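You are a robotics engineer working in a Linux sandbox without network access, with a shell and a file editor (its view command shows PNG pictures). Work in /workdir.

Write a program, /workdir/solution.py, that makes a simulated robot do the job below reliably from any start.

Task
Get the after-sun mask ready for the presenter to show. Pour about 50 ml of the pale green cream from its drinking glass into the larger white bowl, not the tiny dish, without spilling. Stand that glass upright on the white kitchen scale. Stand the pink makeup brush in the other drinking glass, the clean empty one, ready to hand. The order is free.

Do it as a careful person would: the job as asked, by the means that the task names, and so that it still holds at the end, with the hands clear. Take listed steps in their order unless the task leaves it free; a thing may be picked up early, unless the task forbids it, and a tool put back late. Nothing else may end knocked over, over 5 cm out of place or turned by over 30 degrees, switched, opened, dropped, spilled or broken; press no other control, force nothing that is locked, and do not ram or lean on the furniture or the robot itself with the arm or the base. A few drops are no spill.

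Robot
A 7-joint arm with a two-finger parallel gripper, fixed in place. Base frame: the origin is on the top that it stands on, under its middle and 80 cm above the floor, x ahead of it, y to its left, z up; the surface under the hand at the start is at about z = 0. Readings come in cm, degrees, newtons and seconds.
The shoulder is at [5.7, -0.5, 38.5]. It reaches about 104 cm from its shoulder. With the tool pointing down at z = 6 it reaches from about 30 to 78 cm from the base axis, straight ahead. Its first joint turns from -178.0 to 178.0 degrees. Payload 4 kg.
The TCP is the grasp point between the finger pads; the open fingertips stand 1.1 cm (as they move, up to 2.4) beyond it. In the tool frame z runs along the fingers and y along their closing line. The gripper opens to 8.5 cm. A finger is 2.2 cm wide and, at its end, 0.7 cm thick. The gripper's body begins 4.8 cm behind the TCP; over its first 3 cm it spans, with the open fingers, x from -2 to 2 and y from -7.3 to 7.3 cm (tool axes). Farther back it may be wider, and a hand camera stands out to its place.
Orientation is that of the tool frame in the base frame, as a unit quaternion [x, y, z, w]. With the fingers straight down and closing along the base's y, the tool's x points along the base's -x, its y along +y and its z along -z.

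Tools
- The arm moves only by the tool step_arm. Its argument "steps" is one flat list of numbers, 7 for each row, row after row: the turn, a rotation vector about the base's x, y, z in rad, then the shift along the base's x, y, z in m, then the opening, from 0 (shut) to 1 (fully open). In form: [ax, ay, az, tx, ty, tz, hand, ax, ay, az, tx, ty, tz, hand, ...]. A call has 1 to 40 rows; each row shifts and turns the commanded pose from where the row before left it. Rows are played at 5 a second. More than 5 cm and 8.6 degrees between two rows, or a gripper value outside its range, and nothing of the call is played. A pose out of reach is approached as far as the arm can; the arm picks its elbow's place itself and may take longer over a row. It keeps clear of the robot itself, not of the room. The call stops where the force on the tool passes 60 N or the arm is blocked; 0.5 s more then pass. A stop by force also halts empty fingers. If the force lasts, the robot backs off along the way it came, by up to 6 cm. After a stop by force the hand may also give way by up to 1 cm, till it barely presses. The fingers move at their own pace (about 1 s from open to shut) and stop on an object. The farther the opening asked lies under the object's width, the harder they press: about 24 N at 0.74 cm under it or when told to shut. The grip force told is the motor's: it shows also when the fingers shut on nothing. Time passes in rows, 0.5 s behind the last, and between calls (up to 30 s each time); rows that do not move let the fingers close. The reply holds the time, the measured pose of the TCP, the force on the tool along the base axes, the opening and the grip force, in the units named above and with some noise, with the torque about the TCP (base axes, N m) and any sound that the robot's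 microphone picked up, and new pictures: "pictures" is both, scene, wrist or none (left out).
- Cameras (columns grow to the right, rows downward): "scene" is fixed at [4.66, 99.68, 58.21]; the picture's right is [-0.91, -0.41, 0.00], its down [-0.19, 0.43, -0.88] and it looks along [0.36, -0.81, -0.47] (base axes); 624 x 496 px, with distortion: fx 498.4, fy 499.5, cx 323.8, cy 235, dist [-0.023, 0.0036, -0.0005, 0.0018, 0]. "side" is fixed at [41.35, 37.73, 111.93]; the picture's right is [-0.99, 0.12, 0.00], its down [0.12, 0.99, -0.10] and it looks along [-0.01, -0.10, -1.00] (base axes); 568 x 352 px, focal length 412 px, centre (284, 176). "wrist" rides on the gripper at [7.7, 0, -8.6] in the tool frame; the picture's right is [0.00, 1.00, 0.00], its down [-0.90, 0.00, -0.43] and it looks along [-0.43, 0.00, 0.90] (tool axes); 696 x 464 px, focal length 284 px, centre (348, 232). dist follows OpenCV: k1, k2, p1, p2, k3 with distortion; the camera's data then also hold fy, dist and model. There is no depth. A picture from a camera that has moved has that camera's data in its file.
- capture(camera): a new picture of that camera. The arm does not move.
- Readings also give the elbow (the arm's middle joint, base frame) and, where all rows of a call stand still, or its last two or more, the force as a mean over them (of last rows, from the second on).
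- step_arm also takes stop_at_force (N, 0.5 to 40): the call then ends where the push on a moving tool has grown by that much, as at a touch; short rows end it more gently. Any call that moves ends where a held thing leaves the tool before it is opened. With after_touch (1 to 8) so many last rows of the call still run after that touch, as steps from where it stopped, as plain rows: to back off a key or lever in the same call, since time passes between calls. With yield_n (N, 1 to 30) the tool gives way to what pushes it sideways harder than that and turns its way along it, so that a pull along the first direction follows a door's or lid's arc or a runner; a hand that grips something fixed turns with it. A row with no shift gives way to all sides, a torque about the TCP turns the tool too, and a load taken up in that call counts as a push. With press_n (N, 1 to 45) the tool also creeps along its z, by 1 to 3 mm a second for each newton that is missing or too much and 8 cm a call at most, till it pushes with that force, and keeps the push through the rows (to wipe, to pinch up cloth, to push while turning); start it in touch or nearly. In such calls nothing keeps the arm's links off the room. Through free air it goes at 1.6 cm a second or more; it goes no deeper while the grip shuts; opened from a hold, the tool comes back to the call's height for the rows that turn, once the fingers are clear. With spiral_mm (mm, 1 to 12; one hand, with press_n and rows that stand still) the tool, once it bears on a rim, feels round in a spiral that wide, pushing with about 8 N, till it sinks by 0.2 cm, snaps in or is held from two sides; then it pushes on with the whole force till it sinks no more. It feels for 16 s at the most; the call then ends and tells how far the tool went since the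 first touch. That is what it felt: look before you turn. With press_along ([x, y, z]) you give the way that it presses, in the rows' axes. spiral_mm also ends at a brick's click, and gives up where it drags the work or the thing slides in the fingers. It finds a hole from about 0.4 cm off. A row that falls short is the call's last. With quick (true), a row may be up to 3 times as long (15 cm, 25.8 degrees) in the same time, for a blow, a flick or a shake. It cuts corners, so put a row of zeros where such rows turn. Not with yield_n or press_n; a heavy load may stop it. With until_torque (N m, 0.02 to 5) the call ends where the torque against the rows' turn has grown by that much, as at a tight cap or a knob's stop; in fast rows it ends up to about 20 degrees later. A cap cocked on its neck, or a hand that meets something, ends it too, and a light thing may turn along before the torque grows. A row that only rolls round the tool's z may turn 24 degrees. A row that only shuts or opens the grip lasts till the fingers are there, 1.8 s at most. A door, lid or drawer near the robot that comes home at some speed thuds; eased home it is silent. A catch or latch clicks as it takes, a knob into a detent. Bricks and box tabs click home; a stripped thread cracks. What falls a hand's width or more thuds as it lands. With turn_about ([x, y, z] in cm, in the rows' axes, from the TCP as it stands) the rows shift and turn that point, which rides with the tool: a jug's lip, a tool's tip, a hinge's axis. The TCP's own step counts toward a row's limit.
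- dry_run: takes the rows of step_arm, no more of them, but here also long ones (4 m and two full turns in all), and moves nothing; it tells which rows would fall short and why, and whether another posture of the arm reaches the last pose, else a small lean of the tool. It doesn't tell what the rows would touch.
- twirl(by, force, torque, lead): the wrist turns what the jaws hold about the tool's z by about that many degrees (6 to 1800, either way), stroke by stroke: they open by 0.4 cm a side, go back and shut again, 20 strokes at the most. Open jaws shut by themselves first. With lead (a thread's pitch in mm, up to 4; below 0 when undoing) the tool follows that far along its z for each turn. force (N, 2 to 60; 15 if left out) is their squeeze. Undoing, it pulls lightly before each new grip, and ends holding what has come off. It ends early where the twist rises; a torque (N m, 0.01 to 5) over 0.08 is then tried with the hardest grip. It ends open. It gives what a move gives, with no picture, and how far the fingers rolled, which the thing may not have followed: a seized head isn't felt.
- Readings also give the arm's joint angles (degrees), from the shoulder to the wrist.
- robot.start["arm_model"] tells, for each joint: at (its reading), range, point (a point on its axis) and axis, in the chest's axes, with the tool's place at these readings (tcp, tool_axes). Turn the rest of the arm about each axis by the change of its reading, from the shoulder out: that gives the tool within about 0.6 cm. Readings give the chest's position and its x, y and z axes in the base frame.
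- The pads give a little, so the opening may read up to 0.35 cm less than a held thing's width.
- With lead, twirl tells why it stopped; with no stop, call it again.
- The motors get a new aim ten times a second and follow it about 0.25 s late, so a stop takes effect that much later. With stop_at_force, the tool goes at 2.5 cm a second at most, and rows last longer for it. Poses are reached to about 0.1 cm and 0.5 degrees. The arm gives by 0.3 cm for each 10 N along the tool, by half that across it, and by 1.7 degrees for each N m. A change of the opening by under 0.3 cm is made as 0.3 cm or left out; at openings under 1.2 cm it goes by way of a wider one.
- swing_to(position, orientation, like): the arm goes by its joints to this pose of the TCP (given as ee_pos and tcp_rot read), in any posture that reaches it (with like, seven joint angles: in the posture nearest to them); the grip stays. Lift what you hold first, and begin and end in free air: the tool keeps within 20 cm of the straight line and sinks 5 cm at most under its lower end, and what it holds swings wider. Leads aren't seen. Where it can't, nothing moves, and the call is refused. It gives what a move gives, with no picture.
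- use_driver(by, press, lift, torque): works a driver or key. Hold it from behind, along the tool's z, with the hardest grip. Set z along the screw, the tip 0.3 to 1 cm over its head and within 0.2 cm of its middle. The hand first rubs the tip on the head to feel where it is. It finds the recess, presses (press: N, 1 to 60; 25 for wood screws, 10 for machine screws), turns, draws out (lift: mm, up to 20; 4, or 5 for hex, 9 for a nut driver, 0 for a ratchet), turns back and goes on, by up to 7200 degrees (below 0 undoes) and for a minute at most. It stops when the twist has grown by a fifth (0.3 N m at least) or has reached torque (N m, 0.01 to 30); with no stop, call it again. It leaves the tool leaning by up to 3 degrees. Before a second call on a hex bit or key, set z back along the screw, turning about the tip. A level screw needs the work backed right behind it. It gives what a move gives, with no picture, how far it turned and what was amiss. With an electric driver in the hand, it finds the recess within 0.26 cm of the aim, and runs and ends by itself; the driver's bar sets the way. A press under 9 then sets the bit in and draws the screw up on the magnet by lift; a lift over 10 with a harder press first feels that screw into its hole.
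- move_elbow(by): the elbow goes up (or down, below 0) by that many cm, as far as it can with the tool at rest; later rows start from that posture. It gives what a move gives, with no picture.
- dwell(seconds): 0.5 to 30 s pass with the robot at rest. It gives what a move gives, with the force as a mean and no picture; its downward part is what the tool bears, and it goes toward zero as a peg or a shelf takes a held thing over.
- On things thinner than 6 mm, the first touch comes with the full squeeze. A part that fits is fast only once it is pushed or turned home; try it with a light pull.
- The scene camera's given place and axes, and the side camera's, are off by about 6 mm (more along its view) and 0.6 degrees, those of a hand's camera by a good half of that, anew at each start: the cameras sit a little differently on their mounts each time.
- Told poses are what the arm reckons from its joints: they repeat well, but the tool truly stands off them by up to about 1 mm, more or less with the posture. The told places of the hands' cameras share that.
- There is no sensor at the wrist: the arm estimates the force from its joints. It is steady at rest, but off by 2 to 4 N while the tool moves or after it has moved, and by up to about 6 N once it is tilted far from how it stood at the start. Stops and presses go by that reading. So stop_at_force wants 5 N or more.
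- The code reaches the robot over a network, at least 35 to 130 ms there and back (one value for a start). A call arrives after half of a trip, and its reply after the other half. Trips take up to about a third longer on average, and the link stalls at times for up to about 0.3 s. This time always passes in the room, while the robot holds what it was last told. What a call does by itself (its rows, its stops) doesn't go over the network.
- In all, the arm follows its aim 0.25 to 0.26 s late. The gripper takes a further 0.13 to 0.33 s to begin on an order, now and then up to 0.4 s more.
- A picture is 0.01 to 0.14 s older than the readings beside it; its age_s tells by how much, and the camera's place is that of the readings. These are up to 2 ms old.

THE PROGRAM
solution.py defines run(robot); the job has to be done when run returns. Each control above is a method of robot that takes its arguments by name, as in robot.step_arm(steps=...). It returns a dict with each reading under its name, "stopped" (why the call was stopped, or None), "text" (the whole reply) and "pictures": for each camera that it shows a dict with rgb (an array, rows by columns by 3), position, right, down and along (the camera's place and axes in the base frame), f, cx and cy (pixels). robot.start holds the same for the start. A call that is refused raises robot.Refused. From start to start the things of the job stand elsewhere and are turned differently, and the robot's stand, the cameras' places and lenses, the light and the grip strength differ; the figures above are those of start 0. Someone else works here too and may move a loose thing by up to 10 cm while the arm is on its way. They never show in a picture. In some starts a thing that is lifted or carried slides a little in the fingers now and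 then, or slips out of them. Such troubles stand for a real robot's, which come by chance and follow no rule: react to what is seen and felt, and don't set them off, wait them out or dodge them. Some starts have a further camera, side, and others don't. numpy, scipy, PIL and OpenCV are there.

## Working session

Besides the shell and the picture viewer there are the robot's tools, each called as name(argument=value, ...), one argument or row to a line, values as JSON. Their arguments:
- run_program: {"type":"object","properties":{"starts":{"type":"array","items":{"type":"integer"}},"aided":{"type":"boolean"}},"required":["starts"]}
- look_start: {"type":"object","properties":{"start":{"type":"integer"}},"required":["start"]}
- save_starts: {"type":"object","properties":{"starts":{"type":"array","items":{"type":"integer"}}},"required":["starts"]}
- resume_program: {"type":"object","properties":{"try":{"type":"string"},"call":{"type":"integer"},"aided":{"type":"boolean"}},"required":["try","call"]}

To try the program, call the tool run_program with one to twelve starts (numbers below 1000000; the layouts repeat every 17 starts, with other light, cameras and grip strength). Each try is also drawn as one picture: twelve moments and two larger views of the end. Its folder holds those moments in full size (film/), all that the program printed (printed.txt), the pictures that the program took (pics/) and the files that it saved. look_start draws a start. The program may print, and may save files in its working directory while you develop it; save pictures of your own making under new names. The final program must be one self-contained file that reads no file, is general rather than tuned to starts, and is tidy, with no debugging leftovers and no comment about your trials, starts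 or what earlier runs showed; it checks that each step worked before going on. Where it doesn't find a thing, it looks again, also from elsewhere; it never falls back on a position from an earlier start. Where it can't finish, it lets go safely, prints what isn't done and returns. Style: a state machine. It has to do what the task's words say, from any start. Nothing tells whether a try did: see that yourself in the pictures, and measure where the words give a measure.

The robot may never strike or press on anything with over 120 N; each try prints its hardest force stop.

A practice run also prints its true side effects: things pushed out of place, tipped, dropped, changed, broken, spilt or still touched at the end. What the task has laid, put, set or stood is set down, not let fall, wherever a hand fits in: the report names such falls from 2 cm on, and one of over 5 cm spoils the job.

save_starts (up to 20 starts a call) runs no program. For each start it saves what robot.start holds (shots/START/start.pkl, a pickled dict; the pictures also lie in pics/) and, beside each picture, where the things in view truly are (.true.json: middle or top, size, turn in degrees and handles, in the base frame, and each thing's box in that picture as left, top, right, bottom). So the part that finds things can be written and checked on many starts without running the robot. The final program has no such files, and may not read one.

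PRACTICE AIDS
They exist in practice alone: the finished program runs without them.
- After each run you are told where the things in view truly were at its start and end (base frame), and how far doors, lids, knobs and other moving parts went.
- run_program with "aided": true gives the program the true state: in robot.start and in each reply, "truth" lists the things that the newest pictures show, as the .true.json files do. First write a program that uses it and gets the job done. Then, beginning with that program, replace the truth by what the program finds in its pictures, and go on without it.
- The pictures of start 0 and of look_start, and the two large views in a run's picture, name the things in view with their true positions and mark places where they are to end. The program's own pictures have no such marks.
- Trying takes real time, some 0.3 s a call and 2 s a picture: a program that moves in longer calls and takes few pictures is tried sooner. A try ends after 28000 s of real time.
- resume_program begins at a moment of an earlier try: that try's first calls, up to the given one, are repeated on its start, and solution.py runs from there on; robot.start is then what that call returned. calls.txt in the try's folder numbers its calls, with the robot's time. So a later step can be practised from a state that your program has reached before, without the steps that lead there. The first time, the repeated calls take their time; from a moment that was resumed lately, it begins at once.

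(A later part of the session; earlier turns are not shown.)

View /workdir/pics/m_scene0.png

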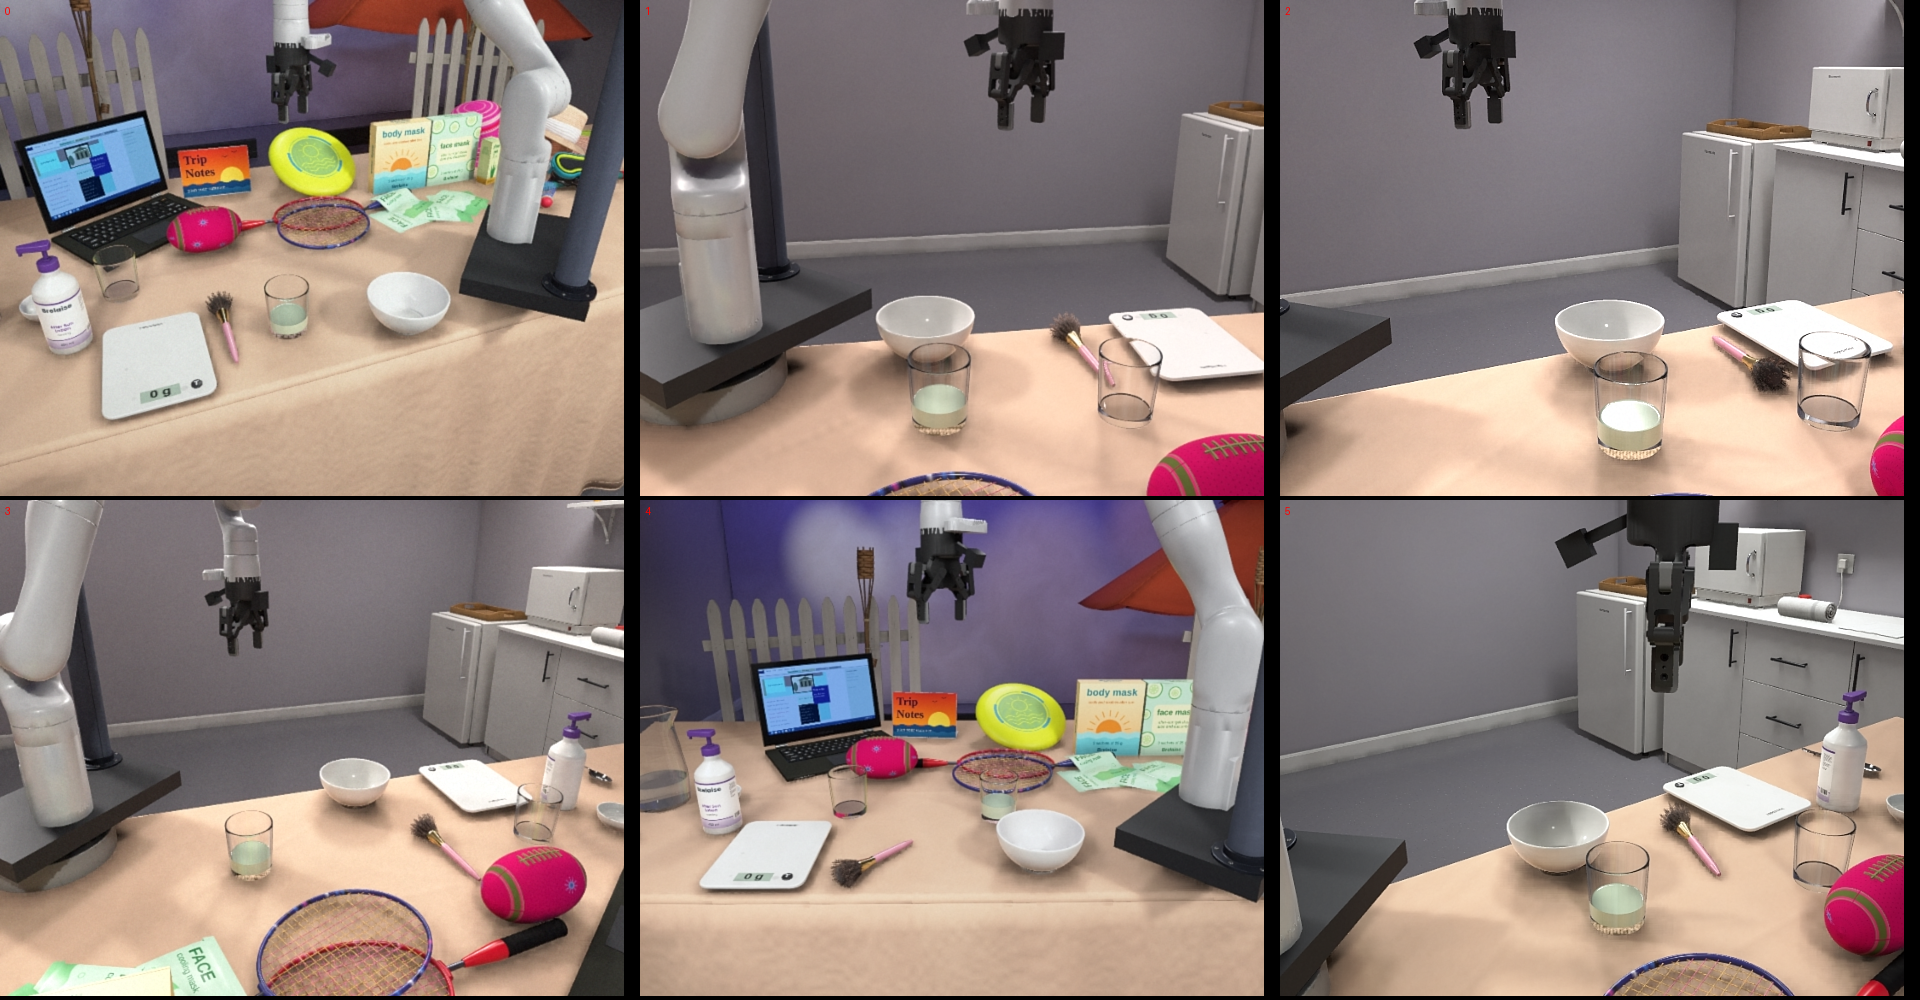

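View /workdir/pics/m_scene1.png

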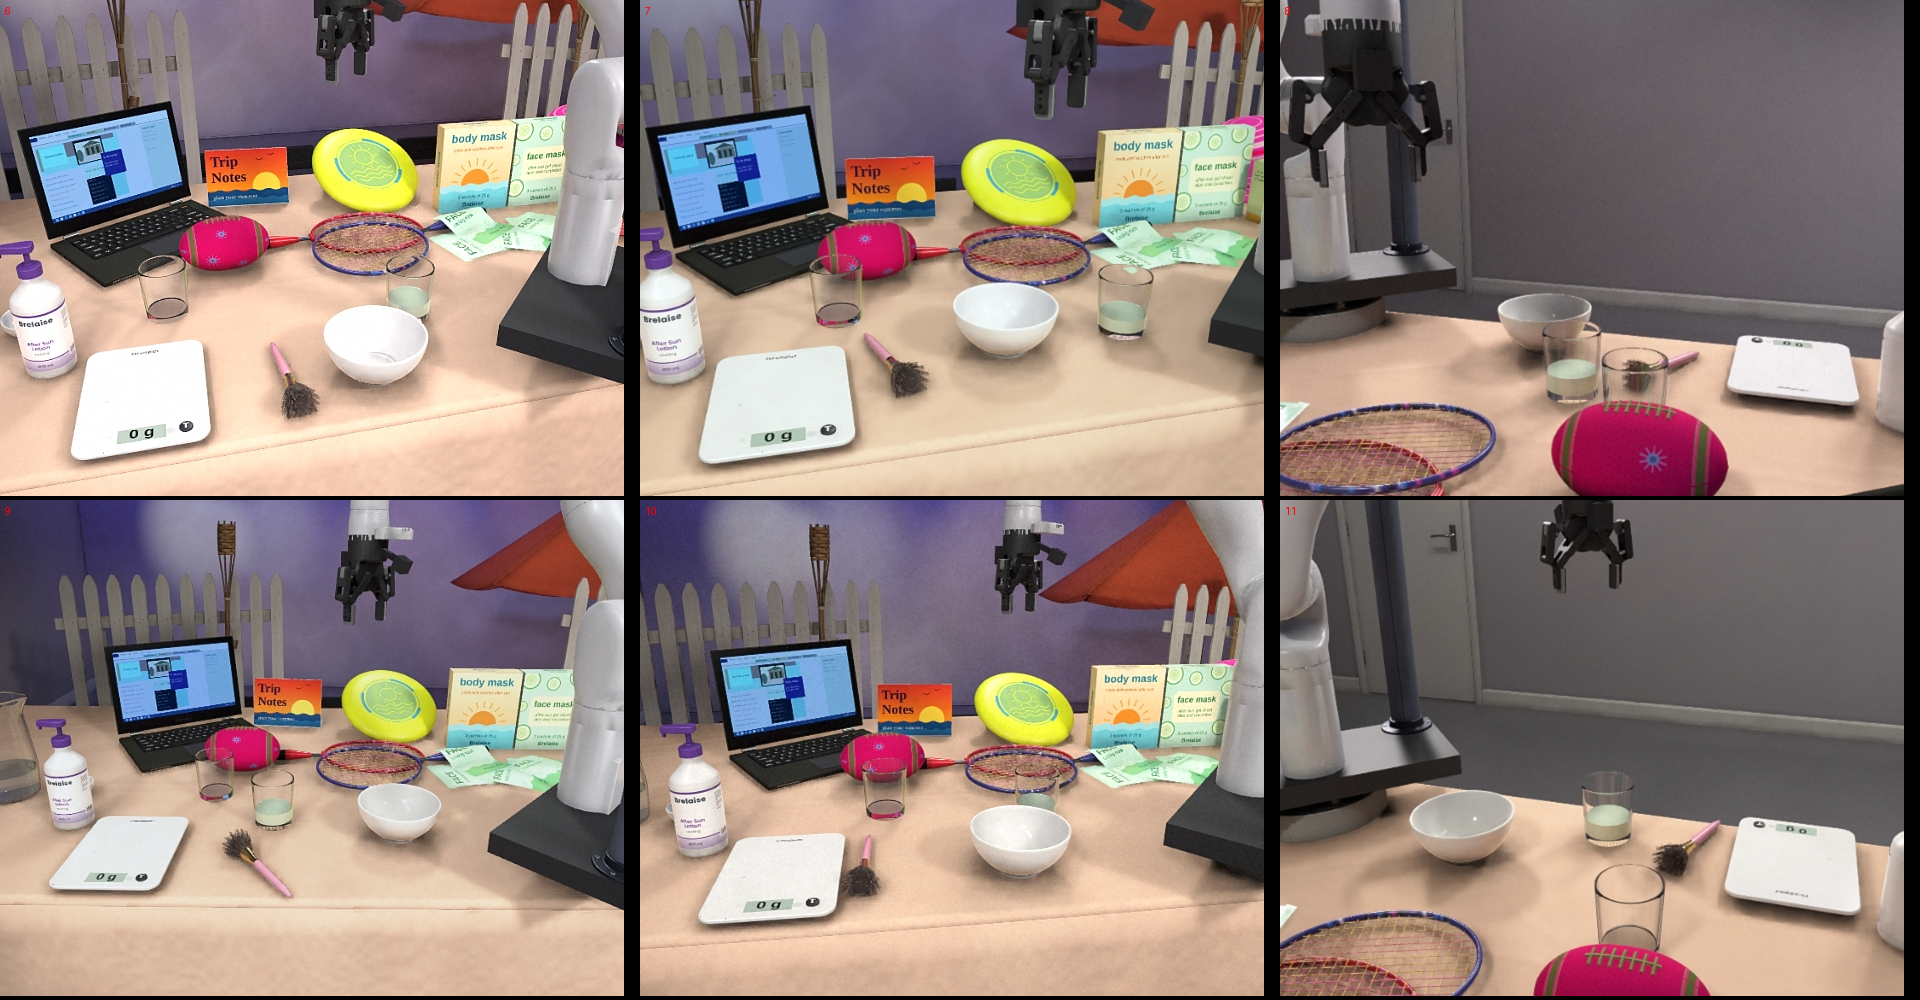

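View /workdir/pics/m_scene2.png

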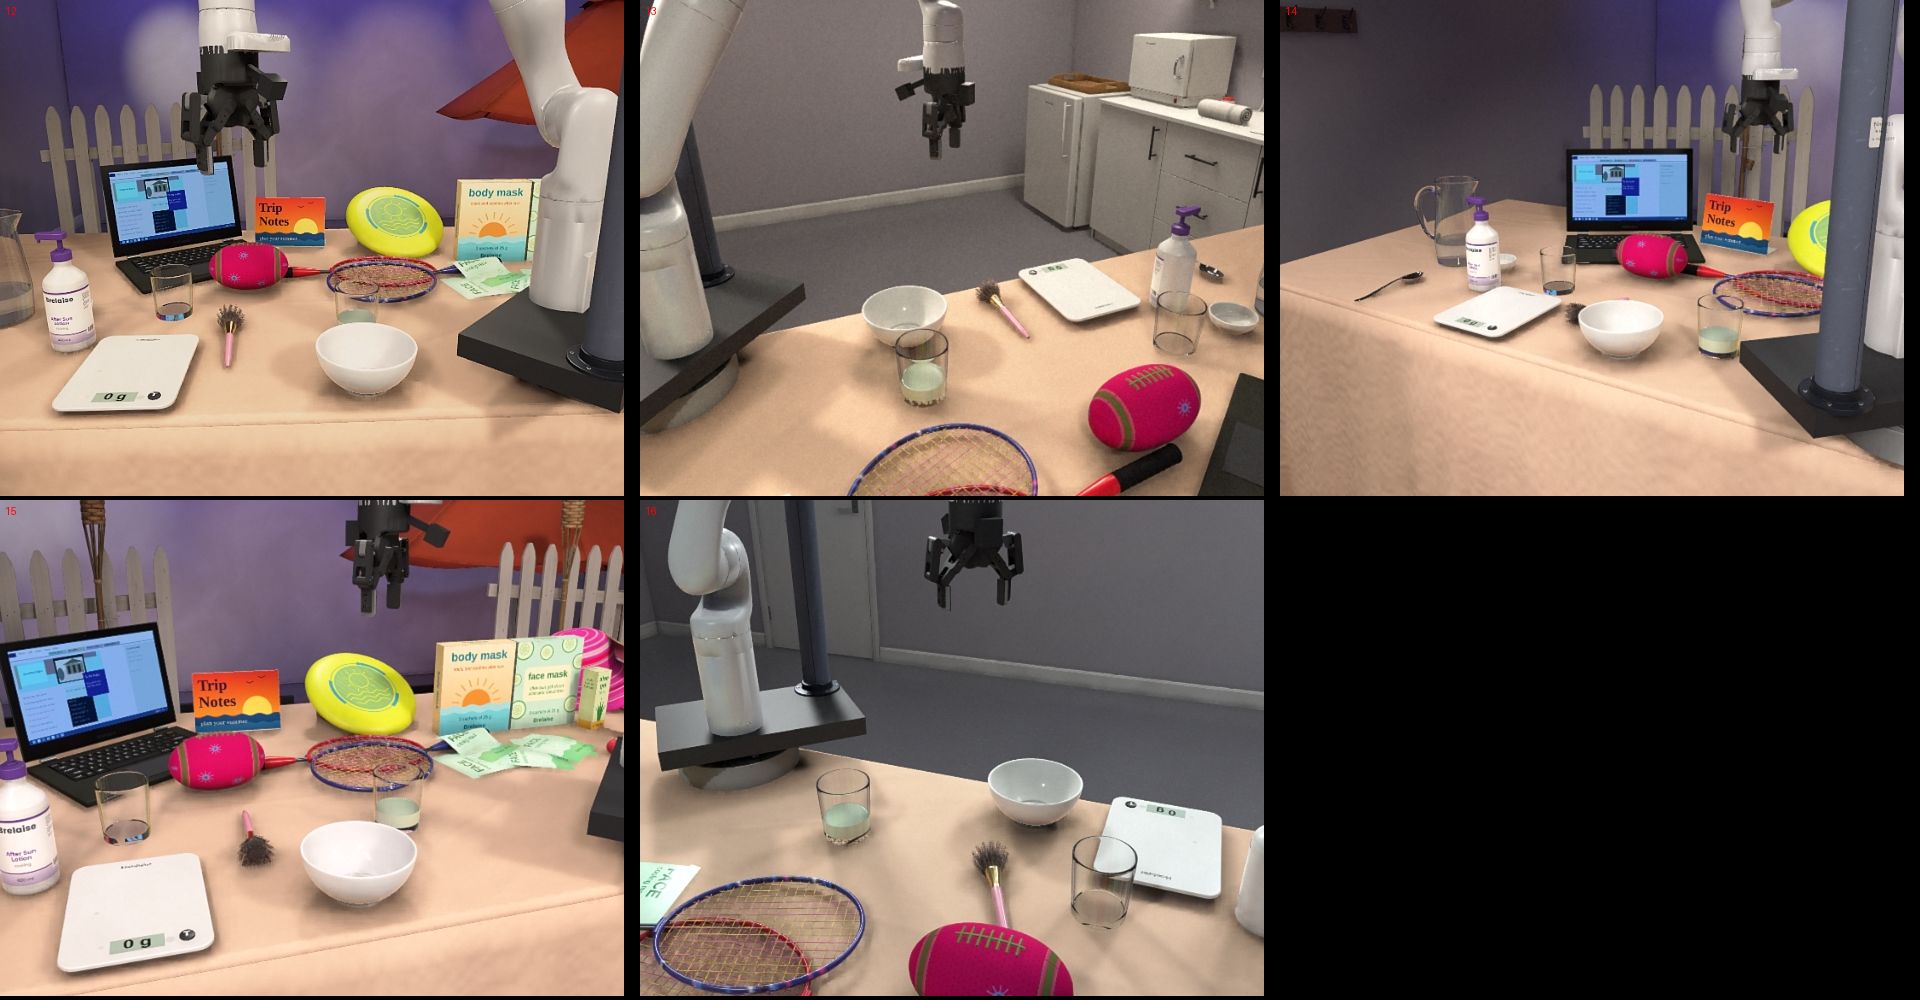

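```bash
cd /workdir; python3 -c "
from PIL import Image, ImageDraw
for k,g in enumerate([range(0,9),range(9,17)]):
    M=Image.new('RGB',(570*3,355*3))
    for j,i in enumerate(g):
        im=Image.open(f'/workdir/shots/{i}/pics/000_side.png').convert('RGB'); ImageDraw.Draw(im).text((5,5),str(i),fill='red')
        M.paste(im,(570*(j%3),355*(j//3)))
    M.save(f'/workdir/pics/m_side{k}.png')
M=Image.new('RGB',(700*2,466*2))
for j,i in enumerate([1,7,12,13]):
    im=Image.open(f'/workdir/shots/{i}/pics/000_wrist.png').convert('RGB'); ImageDraw.Draw(im).text((5,5),str(i),fill='red')
    M.paste(im,(700*(j%2),466*(j//2)))
M.save(f'/workdir/pics/m_wrist.png')
"; python3 - <<'E'
import json,glob
seen={}
for f in sorted(glob.glob('/workdir/shots/*/pics/*.true.json')):
    for t in json.load(open(f))['things']:
        seen.setdefault(t['name'],set()).add((f.split('/')[3],json.dumps({k:v for k,v in t.items() if k not in('box','name')})))
for n,v in seen.items():
    if n in ['glass of mask cream','mixing bowl','kitchen scale pan','makeup brush','tumbler']: continue
    print(n)
    for x in sorted(v)[:4]: print('   ',x)
E
```

```text
red badminton racket
    ('0', '{"centre": [61.1, -3.5, 1.0], "size": [45.1, 19.5, 2.6], "yaw": -131.0, "tilt": 2, "foot_top_z": [-1.0, 3.0]}')
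    ('10', '{"centre": [61.1, -3.5, 1.0], "size": [45.1, 19.5, 2.6], "yaw": -131.0, "tilt": 2, "foot_top_z": [-1.0, 3.0]}')
    ('14', '{"centre": [61.1, -3.5, 1.0], "size": [45.1, 19.5, 2.6], "yaw": -131.0, "tilt": 2, "foot_top_z": [-1.0, 3.0]}')
    ('15', '{"centre": [64.6, 0.0, 1.0], "size": [45.1, 19.5, 2.6], "yaw": -131.0, "tilt": 2, "foot_top_z": [-1.0, 3.0]}')
pink rugby ball
    ('0', '{"centre": [71.5, 16.7, 5.2], "size": [17.6, 10.4, 10.4], "yaw": -132.0, "tilt": 0, "foot_top_z": [0.0, 10.4]}')
    ('10', '{"centre": [71.5, 16.7, 5.2], "size": [17.6, 10.4, 10.4], "yaw": -132.0, "tilt": 0, "foot_top_z": [0.0, 10.4]}')
    ('14', '{"centre": [71.5, 16.7, 5.2], "size": [17.6, 10.4, 10.4], "yaw": -132.0, "tilt": 0, "foot_top_z": [0.0, 10.4]}')
    ('15', '{"centre": [75.1, 20.2, 5.2], "size": [17.6, 10.4, 10.4], "yaw": -132.0, "tilt": 0, "foot_top_z": [0.0, 10.4]}')
blue badminton racket
    ('0', '{"centre": [45.6, -12.5, 1.5], "size": [45.1, 21.3, 2.6], "yaw": 65.0, "tilt": 3, "foot_top_z": [-0.5, 3.4]}')
    ('10', '{"centre": [45.6, -12.5, 1.5], "size": [45.1, 21.3, 2.6], "yaw": 65.0, "tilt": 3, "foot_top_z": [-0.5, 3.4]}')
    ('14', '{"centre": [45.6, -12.5, 1.5], "size": [45.1, 21.3, 2.6], "yaw": 65.0, "tilt": 3, "foot_top_z": [-0.5, 3.4]}')
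    ('15', '{"centre": [49.2, -9.0, 1.5], "size": [45.1, 21.3, 2.6], "yaw": 65.0, "tilt": 3, "foot_top_z": [-0.5, 3.4]}')
yellow flying disc
    ('0', '{"centre": [65.3, -30.4, 8.1], "size": [27.5, 27.5, 2.6], "yaw": -121.0, "tilt": 31, "foot_top_z": [-0.1, 16.3]}')
    ('10', '{"centre": [65.3, -30.4, 8.1], "size": [27.5, 27.5, 2.6], "yaw": -121.0, "tilt": 31, "foot_top_z": [-0.1, 16.3]}')
    ('14', '{"centre": [65.3, -30.4, 8.1], "size": [27.5, 27.5, 2.6], "yaw": -121.0, "tilt": 31, "foot_top_z": [-0.1, 16.3]}')
    ('8', '{"centre": [68.8, -26.8, 8.1], "size": [27.5, 27.5, 2.6], "yaw": -121.0, "tilt": 31, "foot_top_z": [-0.1, 16.3]}')
face mask sachet
    ('0', '{"centre": [33.4, -18.9, 0.2], "corners": [[35.0, -28.4, 0.1], [42.5, -16.0, 0.1], [31.7, -9.5, 0.1], [24.3, -21.9, 0.1]], "top_z": 0.6}')
    ('10', '{"centre": [33.4, -18.9, 0.2], "corners": [[35.0, -28.4, 0.1], [42.5, -16.0, 0.1], [31.7, -9.5, 0.1], [24.3, -21.9, 0.1]], "top_z": 0.6}')
    ('10', '{"centre": [35.8, -25.7, 1.4], "corners": [[40.7, -33.0, 1.0], [43.9, -21.1, 2.5], [30.4, -18.1, 0.7], [27.7, -30.3, 0.8]], "top_z": 3.0}')
    ('14', '{"centre": [33.4, -18.9, 0.2], "corners": [[35.0, -28.4, 0.1], [42.5, -16.0, 0.1], [31.7, -9.5, 0.1], [24.3, -21.9, 0.1]], "top_z": 0.6}')
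body mask box lid
    ('0', '{"centre": [40.9, -37.4, 20.5], "handles": [[39.5, -36.0, 20.5]], "moves": "turns", "axis": [0.72, 0.69, 0.0], "pivot": [42.3, -38.9, 20.5], "now": -0.0, "shut_open": [0.0, 170.0]}')
    ('10', '{"centre": [40.9, -37.4, 20.5], "handles": [[39.5, -36.0, 20.5]], "moves": "turns", "axis": [0.72, 0.69, 0.0], "pivot": [42.3, -38.9, 20.5], "now": -0.0, "shut_open": [0.0, 170.0]}')
    ('14', '{"centre": [40.9, -37.4, 20.5], "handles": [[39.5, -36.0, 20.5]], "moves": "turns", "axis": [0.72, 0.69, 0.0], "pivot": [42.3, -38.9, 20.5], "now": -0.0, "shut_open": [0.0, 170.0]}')
    ('5', '{"centre": [40.9, -30.4, 20.5], "handles": [[39.5, -28.9, 20.5]], "moves": "turns", "axis": [0.72, 0.69, 0.0], "pivot": [42.3, -31.8, 20.5], "now": -0.0, "shut_open": [0.0, 170.0]}')
kitchen scale tare button
    ('1', '{"centre": [42.0, 52.0, 1.9], "handles": [[42.0, 52.0, 2.1]], "moves": "slides", "axis": [0.0, 0.0, -1.0], "now": -0.0, "shut_open": [0.0, 0.2]}')
    ('12', '{"centre": [42.0, 52.1, 1.9], "handles": [[42.0, 52.1, 2.1]], "moves": "slides", "axis": [0.0, 0.0, -1.0], "now": -0.0, "shut_open": [0.0, 0.2]}')
    ('13', '{"centre": [45.5, 55.6, 1.9], "handles": [[45.5, 55.6, 2.1]], "moves": "slides", "axis": [0.0, 0.0, -1.0], "now": -0.0, "shut_open": [0.0, 0.2]}')
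    ('16', '{"centre": [45.5, 55.6, 1.9], "handles": [[45.5, 55.6, 2.1]], "moves": "slides", "axis": [0.0, 0.0, -1.0], "now": -0.0, "shut_open": [0.0, 0.2]}')
kitchen scale
    ('1', '{"centre": [52.0, 49.9, 0.9], "size": [17.0, 22.0, 1.8], "yaw": -135.0, "tilt": 0, "foot_top_z": [0.0, 1.8]}')
    ('12', '{"centre": [52.0, 49.9, 0.9], "size": [17.0, 22.0, 1.8], "yaw": -135.0, "tilt": 0, "foot_top_z": [0.0, 1.8]}')
    ('13', '{"centre": [55.5, 53.4, 0.9], "size": [17.0, 22.0, 1.8], "yaw": -135.0, "tilt": 0, "foot_top_z": [0.0, 1.8]}')
body mask box
    ('10', '{"centre": [40.9, -37.5, 10.2], "size": [17.4, 4.0, 20.4], "yaw": -136.0, "tilt": 0, "foot_top_z": [0.0, 20.4]}')
    ('8', '{"centre": [44.5, -33.9, 10.2], "size": [17.4, 4.0, 20.4], "yaw": -136.0, "tilt": 0, "foot_top_z": [0.0, 20.4]}')
after sun lotion pump bottle pump
    ('12', '{"centre": [70.7, 52.3, 19.8], "handles": [[70.0, 51.6, 20.5]], "moves": "slides", "axis": [0.0, 0.0, -1.0], "now": -0.0, "shut_open": [0.0, 1.3]}')
after sun lotion pump bottle
    ('12', '{"centre": [70.0, 51.6, 8.9], "size": [7.2, 7.2, 17.7], "yaw": -135.0, "tilt": 0, "foot_top_z": [0.0, 17.7]}')
```

View /workdir/pics/m_side0.png

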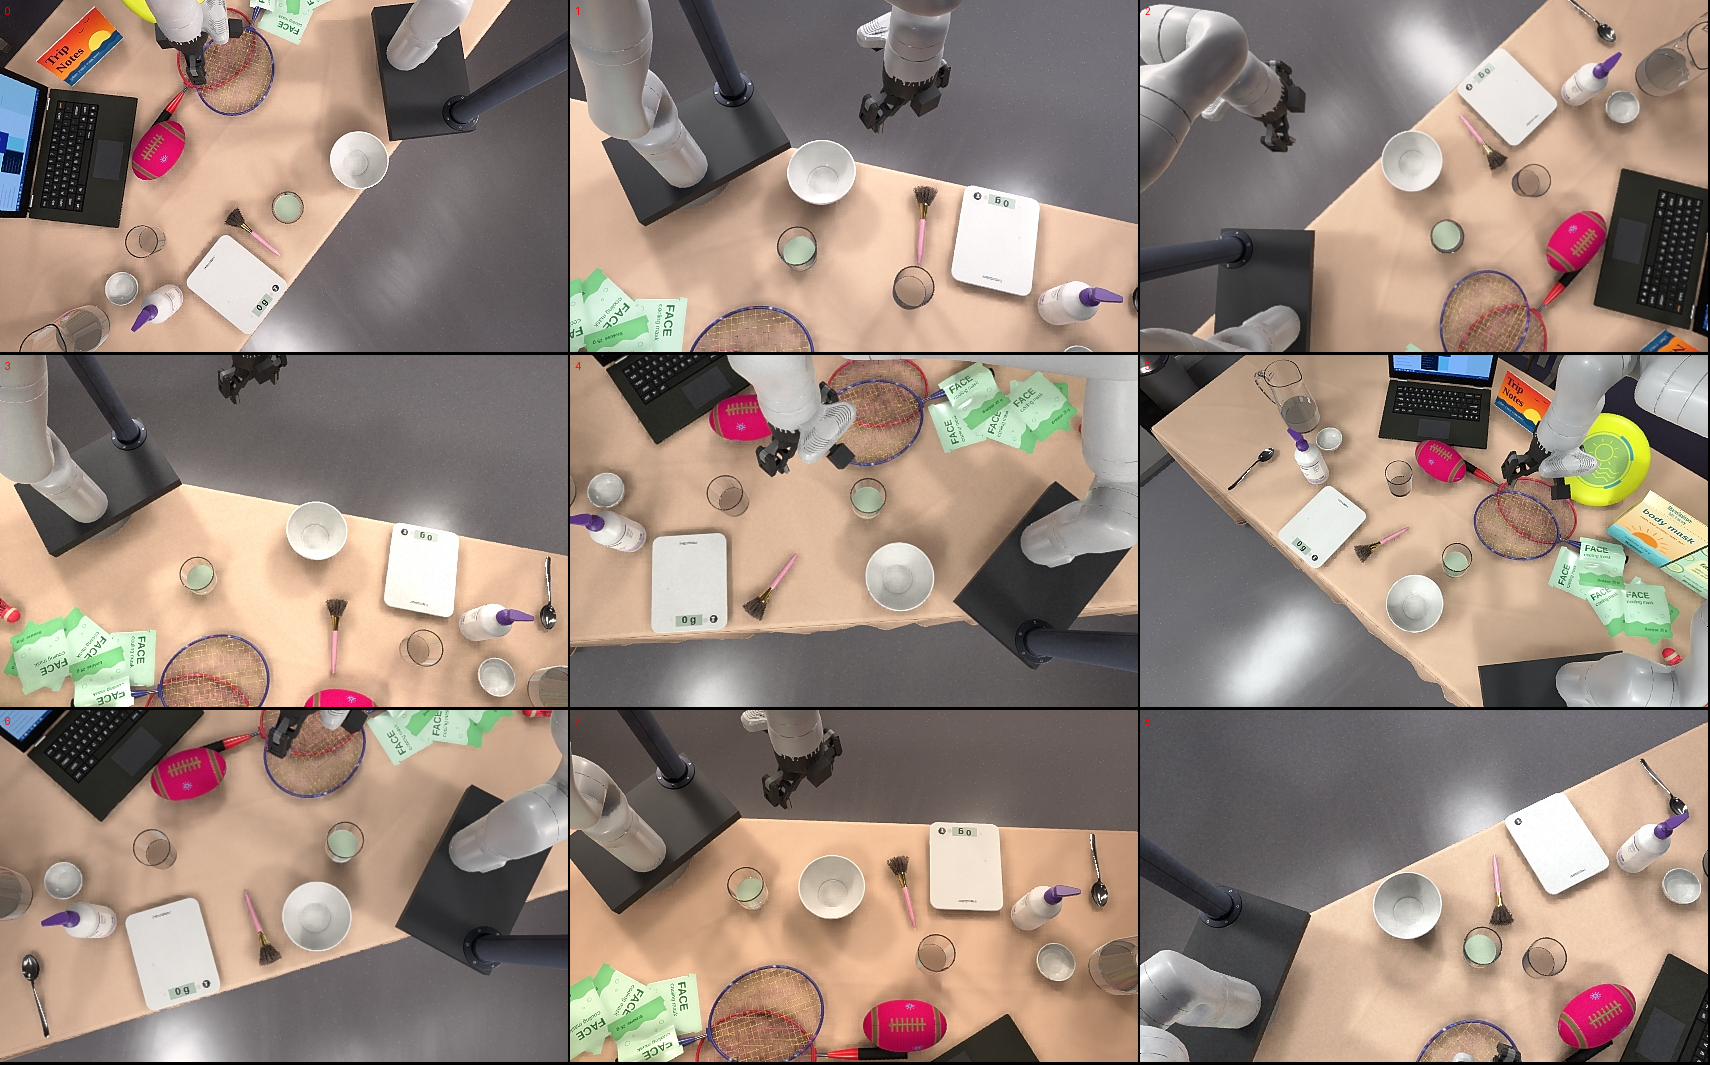

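View /workdir/pics/m_wrist.png

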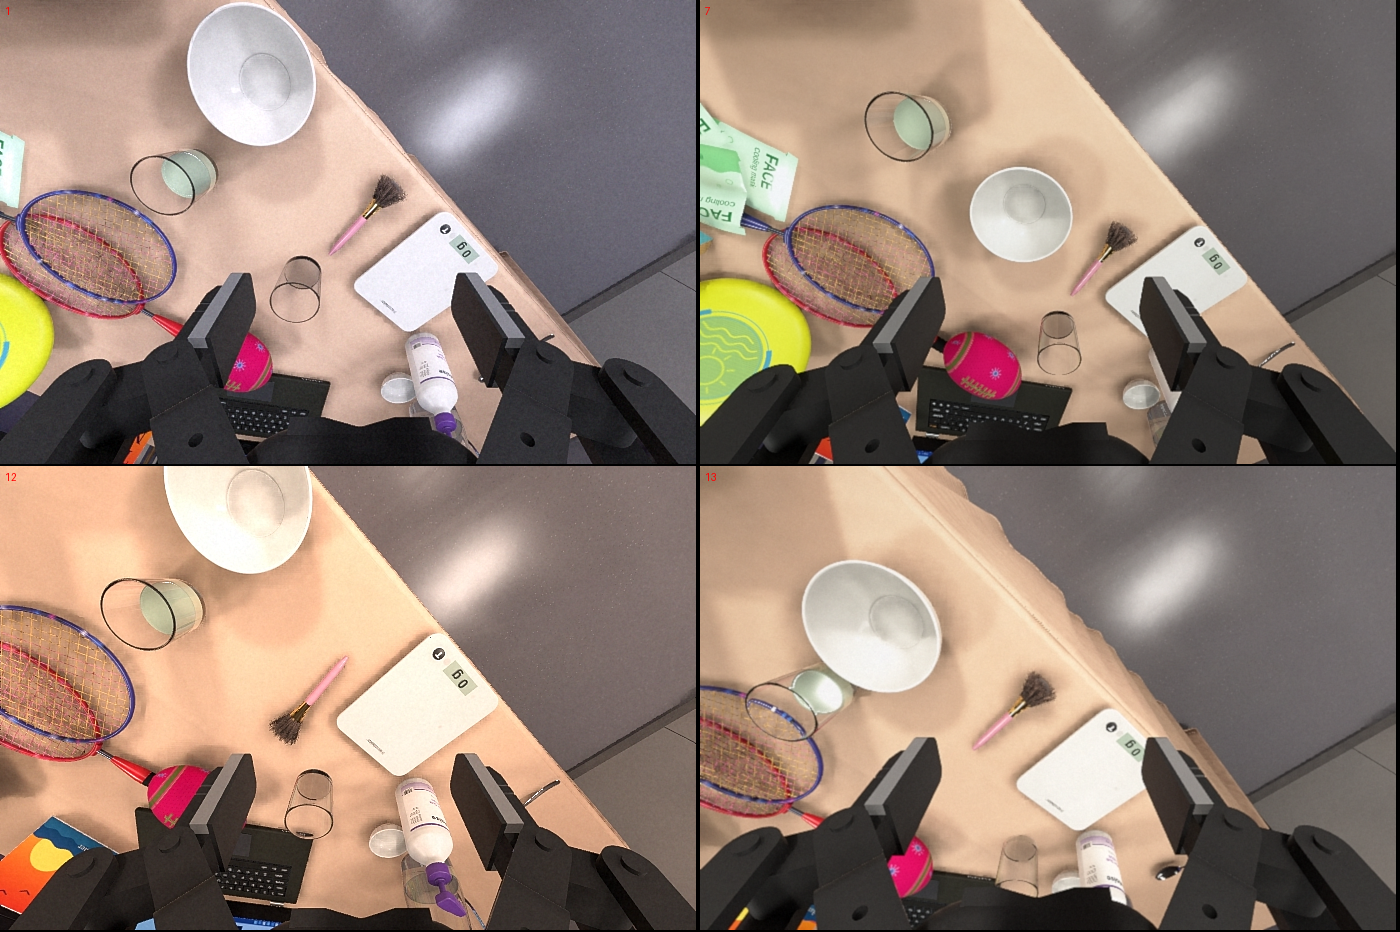

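```bash
mkdir -p /workdir/dev; cd /workdir; cat > dev/base.py <<'E'
import numpy as np, pickle, math
from scipy.spatial.transform import Rotation as Rot
def toolR(az, lean):
    a,b=np.radians([az,lean]); h=np.array([np.cos(a),np.sin(a),0]); u=np.array([0,0,1.])
    z=h*np.sin(b)-u*np.cos(b); x=h*np.cos(b)+u*np.sin(b)
    return np.column_stack([x,np.cross(z,x),z])
class A:
    def __init__(s,robot):
        s.r=robot; s.take(robot.start); s.hand=min(1,robot.start['gripper_width']/8.5); s.n=0; s.sync()
    def take(s,o):
        s.o=o; s.p=np.array(o['ee_pos']); s.R=Rot.from_quat(o['tcp_rot']).as_matrix()
    def sync(s): s.cp=s.p.copy(); s.cR=s.R.copy()
    def rep(s,tag):
        o=s.o
        print(tag,'t',o['time'],'p',o['ee_pos'],'dp',np.round(s.p-s.cp,2),'dR',np.round(Rot.from_matrix(s.R@s.cR.T).as_rotvec(degrees=True),2),'F',o['contact_force'],'M',o['moment'],'w',o['gripper_width'],o['grip_force'],'q',o['joint angles'],'stop',o['stopped'])
    def path(s,poses,hand=None,tag='',**k):
        if hand is not None: s.hand=hand
        rows=[]
        for p,R in poses:
            rows.append(list(Rot.from_matrix(R@s.cR.T).as_rotvec())+list((p-s.cp)/100)+[s.hand]); s.cp=np.array(p,float); s.cR=R
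        for i in range(0,len(rows),40):
            s.take(s.r.step_arm(steps=[float(v) for r in rows[i:i+40] for v in r],**k))
            if s.o['stopped']: break
        s.rep(tag)
        if s.o['stopped']: s.sync()
    def move(s,p,R=None,v=3,w=6,**k):
        R=s.cR if R is None else R; p=np.array(p,float)
        rv=Rot.from_matrix(R@s.cR.T).as_rotvec()
        n=max(1,math.ceil(max(np.linalg.norm(p-s.cp)/v,np.degrees(np.linalg.norm(rv))/w)))
        s.path([(s.cp+(p-s.cp)*i/n,Rot.from_rotvec(rv*i/n).as_matrix()@s.cR) for i in range(1,n+1)],**k)
    def grip(s,h,tag='grip'): s.path([(s.cp,s.cR)]*2,hand=h,tag=tag)
    def swing(s,p,R,like=None):
        k={} if like is None else dict(like=like)
        s.take(s.r.swing_to(position=[float(v) for v in p],orientation=[float(v) for v in Rot.from_matrix(R).as_quat()],**k)); s.cp=np.array(p,float); s.cR=R; s.rep('swing')
    def snap(s,name,cam='wrist'):
        o=s.r.capture(camera=cam); pickle.dump(o,open(f'{name}.pkl','wb')); return o
def truth(o): return {t['name']:t for t in (o['truth']['things'] if isinstance(o['truth'],dict) else o['truth'])}
E
cat dev/base.py > solution.py; cat >> solution.py <<'E'
def run(robot):
    a=A(robot); print(robot.start['truth']); T=truth(robot.start)
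    g=np.array(T['glass of mask cream']['centre'])
    a.swing([42,32,36],toolR(42,25),like=[-42,20,0,95,0,40,0])
    o=a.snap('survey'); print(o.keys()); print(o['text'])
    az=math.degrees(math.atan2(g[1],g[0]-6)); R=toolR(az,35)
    P=np.array([g[0],g[1],6.3])
    a.move(P-R[:,2]*14,R,tag='pre14'); a.snap('pre14')
    a.move(P-R[:,2]*7,R,tag='pre7'); a.snap('pre7')
    a.move(P,R,v=0.5,tag='in',stop_at_force=6); a.snap('in'); a.snap('in_s','scene')
    a.grip(0.0); a.snap('held'); a.snap('held_s','scene')
    a.move(P+[0,0,8],v=1,tag='lift'); o=a.snap('lift'); print(truth(o).get('glass of mask cream'))
    S=np.array(T['kitchen scale pan']['top']); R2=toolR(math.degrees(math.atan2(S[1],S[0]-6)),35)
    a.move([S[0],S[1],14.3],R2,v=2,tag='over'); o=a.snap('over'); print(truth(o).get('glass of mask cream'))
    a.move([S[0],S[1],7.5],v=0.3,tag='down',stop_at_force=5); print(a.o['text'])
    a.grip(1.0); o=a.snap('onscale'); print(truth(o).get('glass of mask cream'));a.snap('onscale_s','scene')
    a.move(a.cp-R2[:,2]*10,v=1,tag='back'); a.snap('back')
E
```

```text
(no output)
```

run_program(
  starts=[0],
  aided=true,
)

```text
start 0: the program ran to its end; ended at 35 s after 22 calls; force stops 0; side effects: none; picture: runs/002_start0/film.png
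truly, at the start (base frame, cm): glass of mask cream middle [40.0, 35.4, 4.6], turned 102.0 degrees; mixing bowl middle [20.4, 25.4, 3.4], turned -145.0 degrees; kitchen scale pan top [56.8, 52.1, 1.8], turned -135.0 degrees; makeup brush middle [49.4, 41.4, 1.6], turned -45.0 degrees; tumbler middle [76.6, 39.5, 4.6], turned 104.0 degrees; red badminton racket middle [61.1, -3.5, 1.0], turned -131.0 degrees; pink rugby ball middle [71.5, 16.7, 5.2], turned -132.0 degrees; blue badminton racket middle [45.6, -12.5, 1.5], turned 65.0 degrees; yellow flying disc middle [65.3, -30.4, 8.1], turned -121.0 degrees; face mask sachet middle [33.4, -18.9, 0.2]; body mask box lid middle [40.9, -37.4, 20.5], turned to -0.0 degrees (shut 0.0, open 170.0)
truly, at the end (base frame, cm): glass of mask cream middle [56.8, 52.1, 6.4], turned 101.0 degrees; mixing bowl middle [20.4, 25.4, 3.4], turned -145.0 degrees; kitchen scale pan top [56.8, 52.1, 1.8], turned -135.0 degrees; makeup brush middle [49.4, 41.4, 1.6], turned -45.0 degrees; tumbler middle [76.6, 39.5, 4.6], turned 104.0 degrees; kitchen scale middle [55.5, 53.4, 0.9], turned -135.0 degrees; kitchen scale tare button middle [45.5, 55.6, 1.9], slid to -0.0 (shut 0.0, open 0.2); after sun lotion pump bottle pump middle [74.2, 55.9, 19.8], slid to -0.0 (shut 0.0, open 1.3); after sun lotion pump bottle middle [73.5, 55.2, 8.9], turned -135.0 degrees; dip dish middle [84.8, 50.9, 1.5], turned -135.0 degrees; pink rugby ball middle [71.5, 16.7, 5.2], turned -132.0 degrees
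truly, parts that move: body mask box lid turns from 0 (shut) to 170 (open) degrees: -0 at the start, -0 to -0 on the way, -0 at the end; kitchen scale tare button slides from 0 (shut) to 2 (open) mm: -0 at the start, -0 to -0 on the way, -0 at the end; after sun lotion pump bottle pump slides from 0 (shut) to 13 (open) mm: -0 at the start, -0 to -0 on the way, -0 at the end
 138.0, 134.5, 63.4, -113.8] stop None
in t 17.9 p [40.0, 35.47, 6.33] dp [0.   0.07 0.03] dR [-0.04  0.2  -0.08] F [-2.8, -0.5, -1.0] M [0.0, -0.01, -0.22] w 8.53 0.0 q [7.3, 76.1, -56.4, 129.3, 141.2, 62.0, -111.4] stop None
grip t 20.0 p [40.04, 35.43, 6.36] dp [0.04 0.03 0.06] dR [ 0.08  0.29 -0.2 ] F [-1.9, -1.6, -0.3] M [0.16, 0.14, -0.15] w 7.75 23.2 q [7.1, 76.1, -56.4, 129.4, 141.3, 62.0, -111.5] stop None
lift t 22.4 p [40.01, 35.49, 14.35] dp [0.01 0.09 0.05] dR [ 0.04  0.11 -0.2 ] F [-3.4, -0.7, -5.7] M [0.15, -0.26, -0.17] w 7.75 23.0 q [4.9, 63.3, -63.6, 130.5, 127.0, 55.9, -106.7] stop None
{'name': 'glass of mask cream', 'centre': [40.0, 35.4, 12.6], 'size': [8.0, 7.8, 9.2], 'yaw': 102.0, 'tilt': 0, 'foot_top_z': [8.0, 17.2]}
over t 25.6 p [56.81, 52.19, 14.25] dp [ 0.01  0.09 -0.05] dR [ 0.03 -0.09 -0.3 ] F [-2.2, -0.2, -5.3] M [0.14, -0.07, -0.27] w 7.75 23.0 q [18.3, 69.3, -56.4, 82.7, 98.3, 40.6, -65.7] stop None
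{'name': 'glass of mask cream', 'centre': [56.8, 52.1, 12.5], 'size': [8.0, 7.8, 9.2], 'yaw': 101.0, 'tilt': 0, 'foot_top_z': [7.9, 17.2]}
down t 30.9 p [56.82, 52.14, 8.16] dp [0.02 0.04 0.66] dR [ 0.1  -0.06 -0.17] F [-1.7, -0.3, -4.1] M [0.3, -0.05, -0.08] w 7.75 23.3 q [19.3, 75.0, -53.4, 82.3, 107.1, 38.2, -72.4] stop stopped in row 23: the force on the tool changed by as much as was asked; the commanded pose now lies on the row's line, as far along as the tool got
time: 30.9
ee_pos: [56.82, 52.14, 8.16]
tcp_rot: [0.879, 0.369, 0.278, -0.117]
contact_force: [-1.7, -0.3, -4.1]
moment: [0.3, -0.05, -0.08]
gripper_width: 7.75
grip_force: 23.3
joint angles: [19.3, 75.0, -53.4, 82.3, 107.1, 38.2, -72.4]
elbow: [44.5, 12.6, 49.89]
joints allow a turn about the tool's z of: [150.0, -250.0]
chest position: [0.0, 0.01, 38.47]
chest axes: [[1.0, 0.0, 0.0], [0.0, 1.0, 0.0], [0.0, 0.0, 1.0]]
stopped in row 23: the force on the tool changed by as much as was asked; the commanded pose now lies on the row's line, as far along as the tool got
grip t 32.3 p [56.82, 52.15, 8.17] dp [0.   0.01 0.01] dR [0. 0. 0.] F [-1.7, 0.0, -2.1] M [0.25, -0.04, -0.12] w 8.53 0.1 q [19.3, 75.0, -53.4, 82.3, 107.1, 38.2, -72.4] stop None
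{'name': 'glass of mask cream', 'centre': [56.8, 52.1, 6.4], 'size': [8.0, 7.8, 9.2], 'yaw': 101.0, 'tilt': 0, 'foot_top_z': [1.8, 11.0]}
back t 35.1 p [52.85, 48.01, 16.37] dp [ 0.03 -0.02  0.02] dR [0. 0. 0.] F [-3.0, -0.6, -0.6] M [0.08, -0.07, -0.26] w 8.53 0.1 q [14.2, 63.3, -57.0, 95.6, 102.9, 40.7, -75.8] stop None
```

```bash
cd /workdir; ls runs/002_start0 runs/002_start0/*/; cut -c1-700 runs/002_start0/printed.txt | head -30; cat runs/002_start0/calls.txt | cut -c1-150| head -30
cat > dev/mont.py <<'E'
import sys,pickle,numpy as np
from PIL import Image,ImageDraw
def load(f):
    if f.endswith('.pkl'):
        o=pickle.load(open(f,'rb')); p=o if 'rgb' in o else list(o['pictures'].values())[0]; return Image.fromarray(p['rgb'])
    return Image.open(f).convert('RGB')
out,cols,sc=sys.argv[1],int(sys.argv[2]),float(sys.argv[3]); fs=sys.argv[4:]
ims=[load(f) for f in fs]; ims=[i.resize((int(i.width*sc),int(i.height*sc)),Image.LANCZOS) for i in ims]
w=max(i.width for i in ims);h=max(i.height for i in ims)
M=Image.new('RGB',(w*cols,h*((len(ims)+cols-1)//cols)))
for j,(i,f) in enumerate(zip(ims,fs)):
    ImageDraw.Draw(i).text((4,4),'/'.join(f.split('/')[-2:]),fill='red'); M.paste(i,(w*(j%cols),h*(j//cols)))
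M.save(out)
E
```

```text
runs/002_start0:
back.pkl
calls.txt
film
film.png
held.pkl
held_s.pkl
in.pkl
in_s.pkl
lift.pkl
onscale.pkl
onscale_s.pkl
over.pkl
pics
pre14.pkl
pre7.pkl
printed.txt
solution.py
survey.pkl

runs/002_start0/film/:
00_0s.png
01_9s.png
02_9s.png
03_14s.png
04_18s.png
05_20s.png
06_20s.png
07_26s.png
08_31s.png
09_33s.png
10_33s.png
11_35s.png

runs/002_start0/pics/:
000_scene.json
000_scene.png
000_side.json
000_side.png
000_wrist.json
000_wrist.png
003_wrist.json
003_wrist.png
005_wrist.json
005_wrist.png
008_wrist.json
008_wrist.png
010_wrist.json
010_wrist.png
011_scene.json
011_scene.png
013_wrist.json
013_wrist.png
014_scene.json
014_scene.png
016_wrist.json
016_wrist.png
019_wrist.json
019_wrist.png
023_wrist.json
023_wrist.png
024_scene.json
024_scene.png
026_wrist.json
026_wrist.png
[{'name': 'glass of mask cream', 'centre': [40.0, 35.4, 4.6], 'size': [8.0, 7.8, 9.2], 'yaw': 102.0, 'tilt': 0, 'foot_top_z': [0.0, 9.2]}, {'name': 'mixing bowl', 'centre': [20.4, 25.4, 3.4], 'size': [15.0, 14.8, 6.8], 'yaw': -145.0, 'tilt': 0, 'foot_top_z': [0.0, 6.8]}, {'name': 'kitchen scale pan', 'top': [56.8, 52.1, 1.8], 'size': [14.6, 14.0], 'yaw': -135.0}, {'name': 'makeup brush', 'centre': [49.4, 41.4, 1.6], 'size': [17.3, 3.1, 3.1], 'yaw': -45.0, 'tilt': 0, 'foot_top_z': [0.0, 3.1]}, {'name': 'tumbler', 'centre': [76.6, 39.5, 4.6], 'size': [8.0, 7.8, 9.2], 'yaw': 104.0, 'tilt': 0, 'foot_top_z': [0.0, 9.2]}, {'name': 'red badminton racket', 'centre': [61.1, -3.5, 1.0], 'size': [45.1,
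swing t 9.2 p [42.05, 32.03, 36.02] dp [0.05 0.03 0.02] dR [0.04 0.01 0.04] F [-1.2, 0.9, -1.4] M [-0.12, 0.03, -0.13] w 8.53 0.0 q [3.0, 16.5, -47.8, 108.0, 23.7, 37.5, -21.0] stop None
dict_keys(['stopped', 'text', 'taken', 'truth', 'pictures'])
taken
pre14 t 13.1 p [34.44, 29.6, 17.85] dp [ 0.   -0.01  0.08] dR [ 0.2   0.19 -0.03] F [-2.2, -0.3, -0.5] M [0.01, 0.09, -0.19] w 8.53 0.0 q [1.3, 56.7, -69.6, 144.4, 125.3, 60.2, -115.3] stop None
pre7 t 14.4 p [37.22, 32.47, 11.99] dp [ 0.   -0.03 -0.04] dR [-0.04  0.2  -0.08] F [-2.8, -1.5, -1.3] M [0.16, 0.0, -0.02] w 8.53 0.0 q [5.0, 67.9, -62.0, 138.0, 134.5, 63.4, -113.8] stop None
in t 17.9 p [40.0, 35.47, 6.33] dp [0.   0.07 0.03] dR [-0.04  0.2  -0.08] F [-2.8, -0.5, -1.0] M [0.0, -0.01, -0.22] w 8.53 0.0 q [7.3, 76.1, -56.4, 129.3, 141.2, 62.0, -111.4] stop None
grip t 20.0 p [40.04, 35.43, 6.36] dp [0.04 0.03 0.06] dR [ 0.08  0.29 -0.2 ] F [-1.9, -1.6, -0.3] M [0.16, 0.14, -0.15] w 7.75 23.2 q [7.1, 76.1, -56.4, 129.4, 141.3, 62.0, -111.5] stop None
lift t 22.4 p [40.01, 35.49, 14.35] dp [0.01 0.09 0.05] dR [ 0.04  0.11 -0.2 ] F [-3.4, -0.7, -5.7] M [0.15, -0.26, -0.17] w 7.75 23.0 q [4.9, 63.3, -63.6, 130.5, 127.0, 55.9, -106.7] stop None
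{'name': 'glass of mask cream', 'centre': [40.0, 35.4, 12.6], 'size': [8.0, 7.8, 9.2], 'yaw': 102.0, 'tilt': 0, 'foot_top_z': [8.0, 17.2]}
over t 25.6 p [56.81, 52.19, 14.25] dp [ 0.01  0.09 -0.05] dR [ 0.03 -0.09 -0.3 ] F [-2.2, -0.2, -5.3] M [0.14, -0.07, -0.27] w 7.75 23.0 q [18.3, 69.3, -56.4, 82.7, 98.3, 40.6, -65.7] stop None
{'name': 'glass of mask cream', 'centre': [56.8, 52.1, 12.5], 'size': [8.0, 7.8, 9.2], 'yaw': 101.0, 'tilt': 0, 'foot_top_z': [7.9, 17.2]}
down t 30.9 p [56.82, 52.14, 8.16] dp [0.02 0.04 0.66] dR [ 0.1  -0.06 -0.17] F [-1.7, -0.3, -4.1] M [0.3, -0.05, -0.08] w 7.75 23.3 q [19.3, 75.0, -53.4, 82.3, 107.1, 38.2, -72.4] stop stopped in row 23: the force on the tool changed by as much as was asked; the commanded pose now lies on the row's line, as far along as the tool got
time: 30.9
ee_pos: [56.82, 52.14, 8.16]
tcp_rot: [0.879, 0.369, 0.278, -0.117]
contact_force: [-1.7, -0.3, -4.1]
moment: [0.3, -0.05, -0.08]
gripper_width: 7.75
grip_force: 23.3
joint angles: [19.3, 75.0, -53.4, 82.3, 107.1, 38.2, -72.4]
elbow: [44.5, 12.6, 49.89]
joints allow a turn about the tool's z of: [150.0, -250.0]
chest position: [0.0, 0.01, 38.47]
chest axes: [[1.0, 0.0, 0.0], [0.0, 1.0, 0.0], [0.0, 0.0, 1.0]]
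stopped in row 23: the force on the tool changed by as much as was asked; the commanded pose now lies on the row's line, as far along as the tool got
grip t 32.3 p [56.82, 52.15, 8.17] dp [0.   0.01 0.01] dR [0. 0. 0.] F [-1.7, 0.0, -2.1] M [0.25, -0.04, -0.12] w 8.53 0.1 q [19.3, 75.0, -53.4, 82.3, 107.1, 38.2, -72.4] stop None
{'name': 'glass of mask cream', 'centre': [56.8, 52.1, 6.4], 'size': [8.0, 7.8, 9.2], 'yaw': 101.0, 'tilt': 0, 'foot_top_z': [1.8, 11.0]}
back t 35.1 p [52.85, 48.01, 16.37] dp [ 0.03 -0.02  0.02] dR [0. 0. 0.] F [-3.0, -0.6, -0.6] M [0.08, -0.07, -0.26] w 8.53 0.1 q [14.2, 63.3, -57.0, 95.6, 102.9, 40.7, -75.8] stop None
1 9.2 s swing_to
2 9.3 s capture
3 13.1 s step_arm
4 13.2 s capture
5 14.4 s step_arm
6 14.5 s capture
7 17.9 s step_arm
8 17.9 s capture
9 18.1 s capture
10 20.0 s step_arm
11 20.1 s capture
12 20.2 s capture
13 22.4 s step_arm
14 22.5 s capture
15 25.6 s step_arm
16 25.7 s capture
17 30.9 s step_arm
18 32.3 s step_arm
19 32.4 s capture
20 32.5 s capture
21 35.1 s step_arm
22 35.2 s capture
```

```bash
cd /workdir/runs/002_start0; python3 ../../dev/mont.py ../../pics/a.png 3 1 survey.pkl pre14.pkl pre7.pkl in.pkl held.pkl lift.pkl onscale.pkl back.pkl held_s.pkl
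```

```text
(no output)
```

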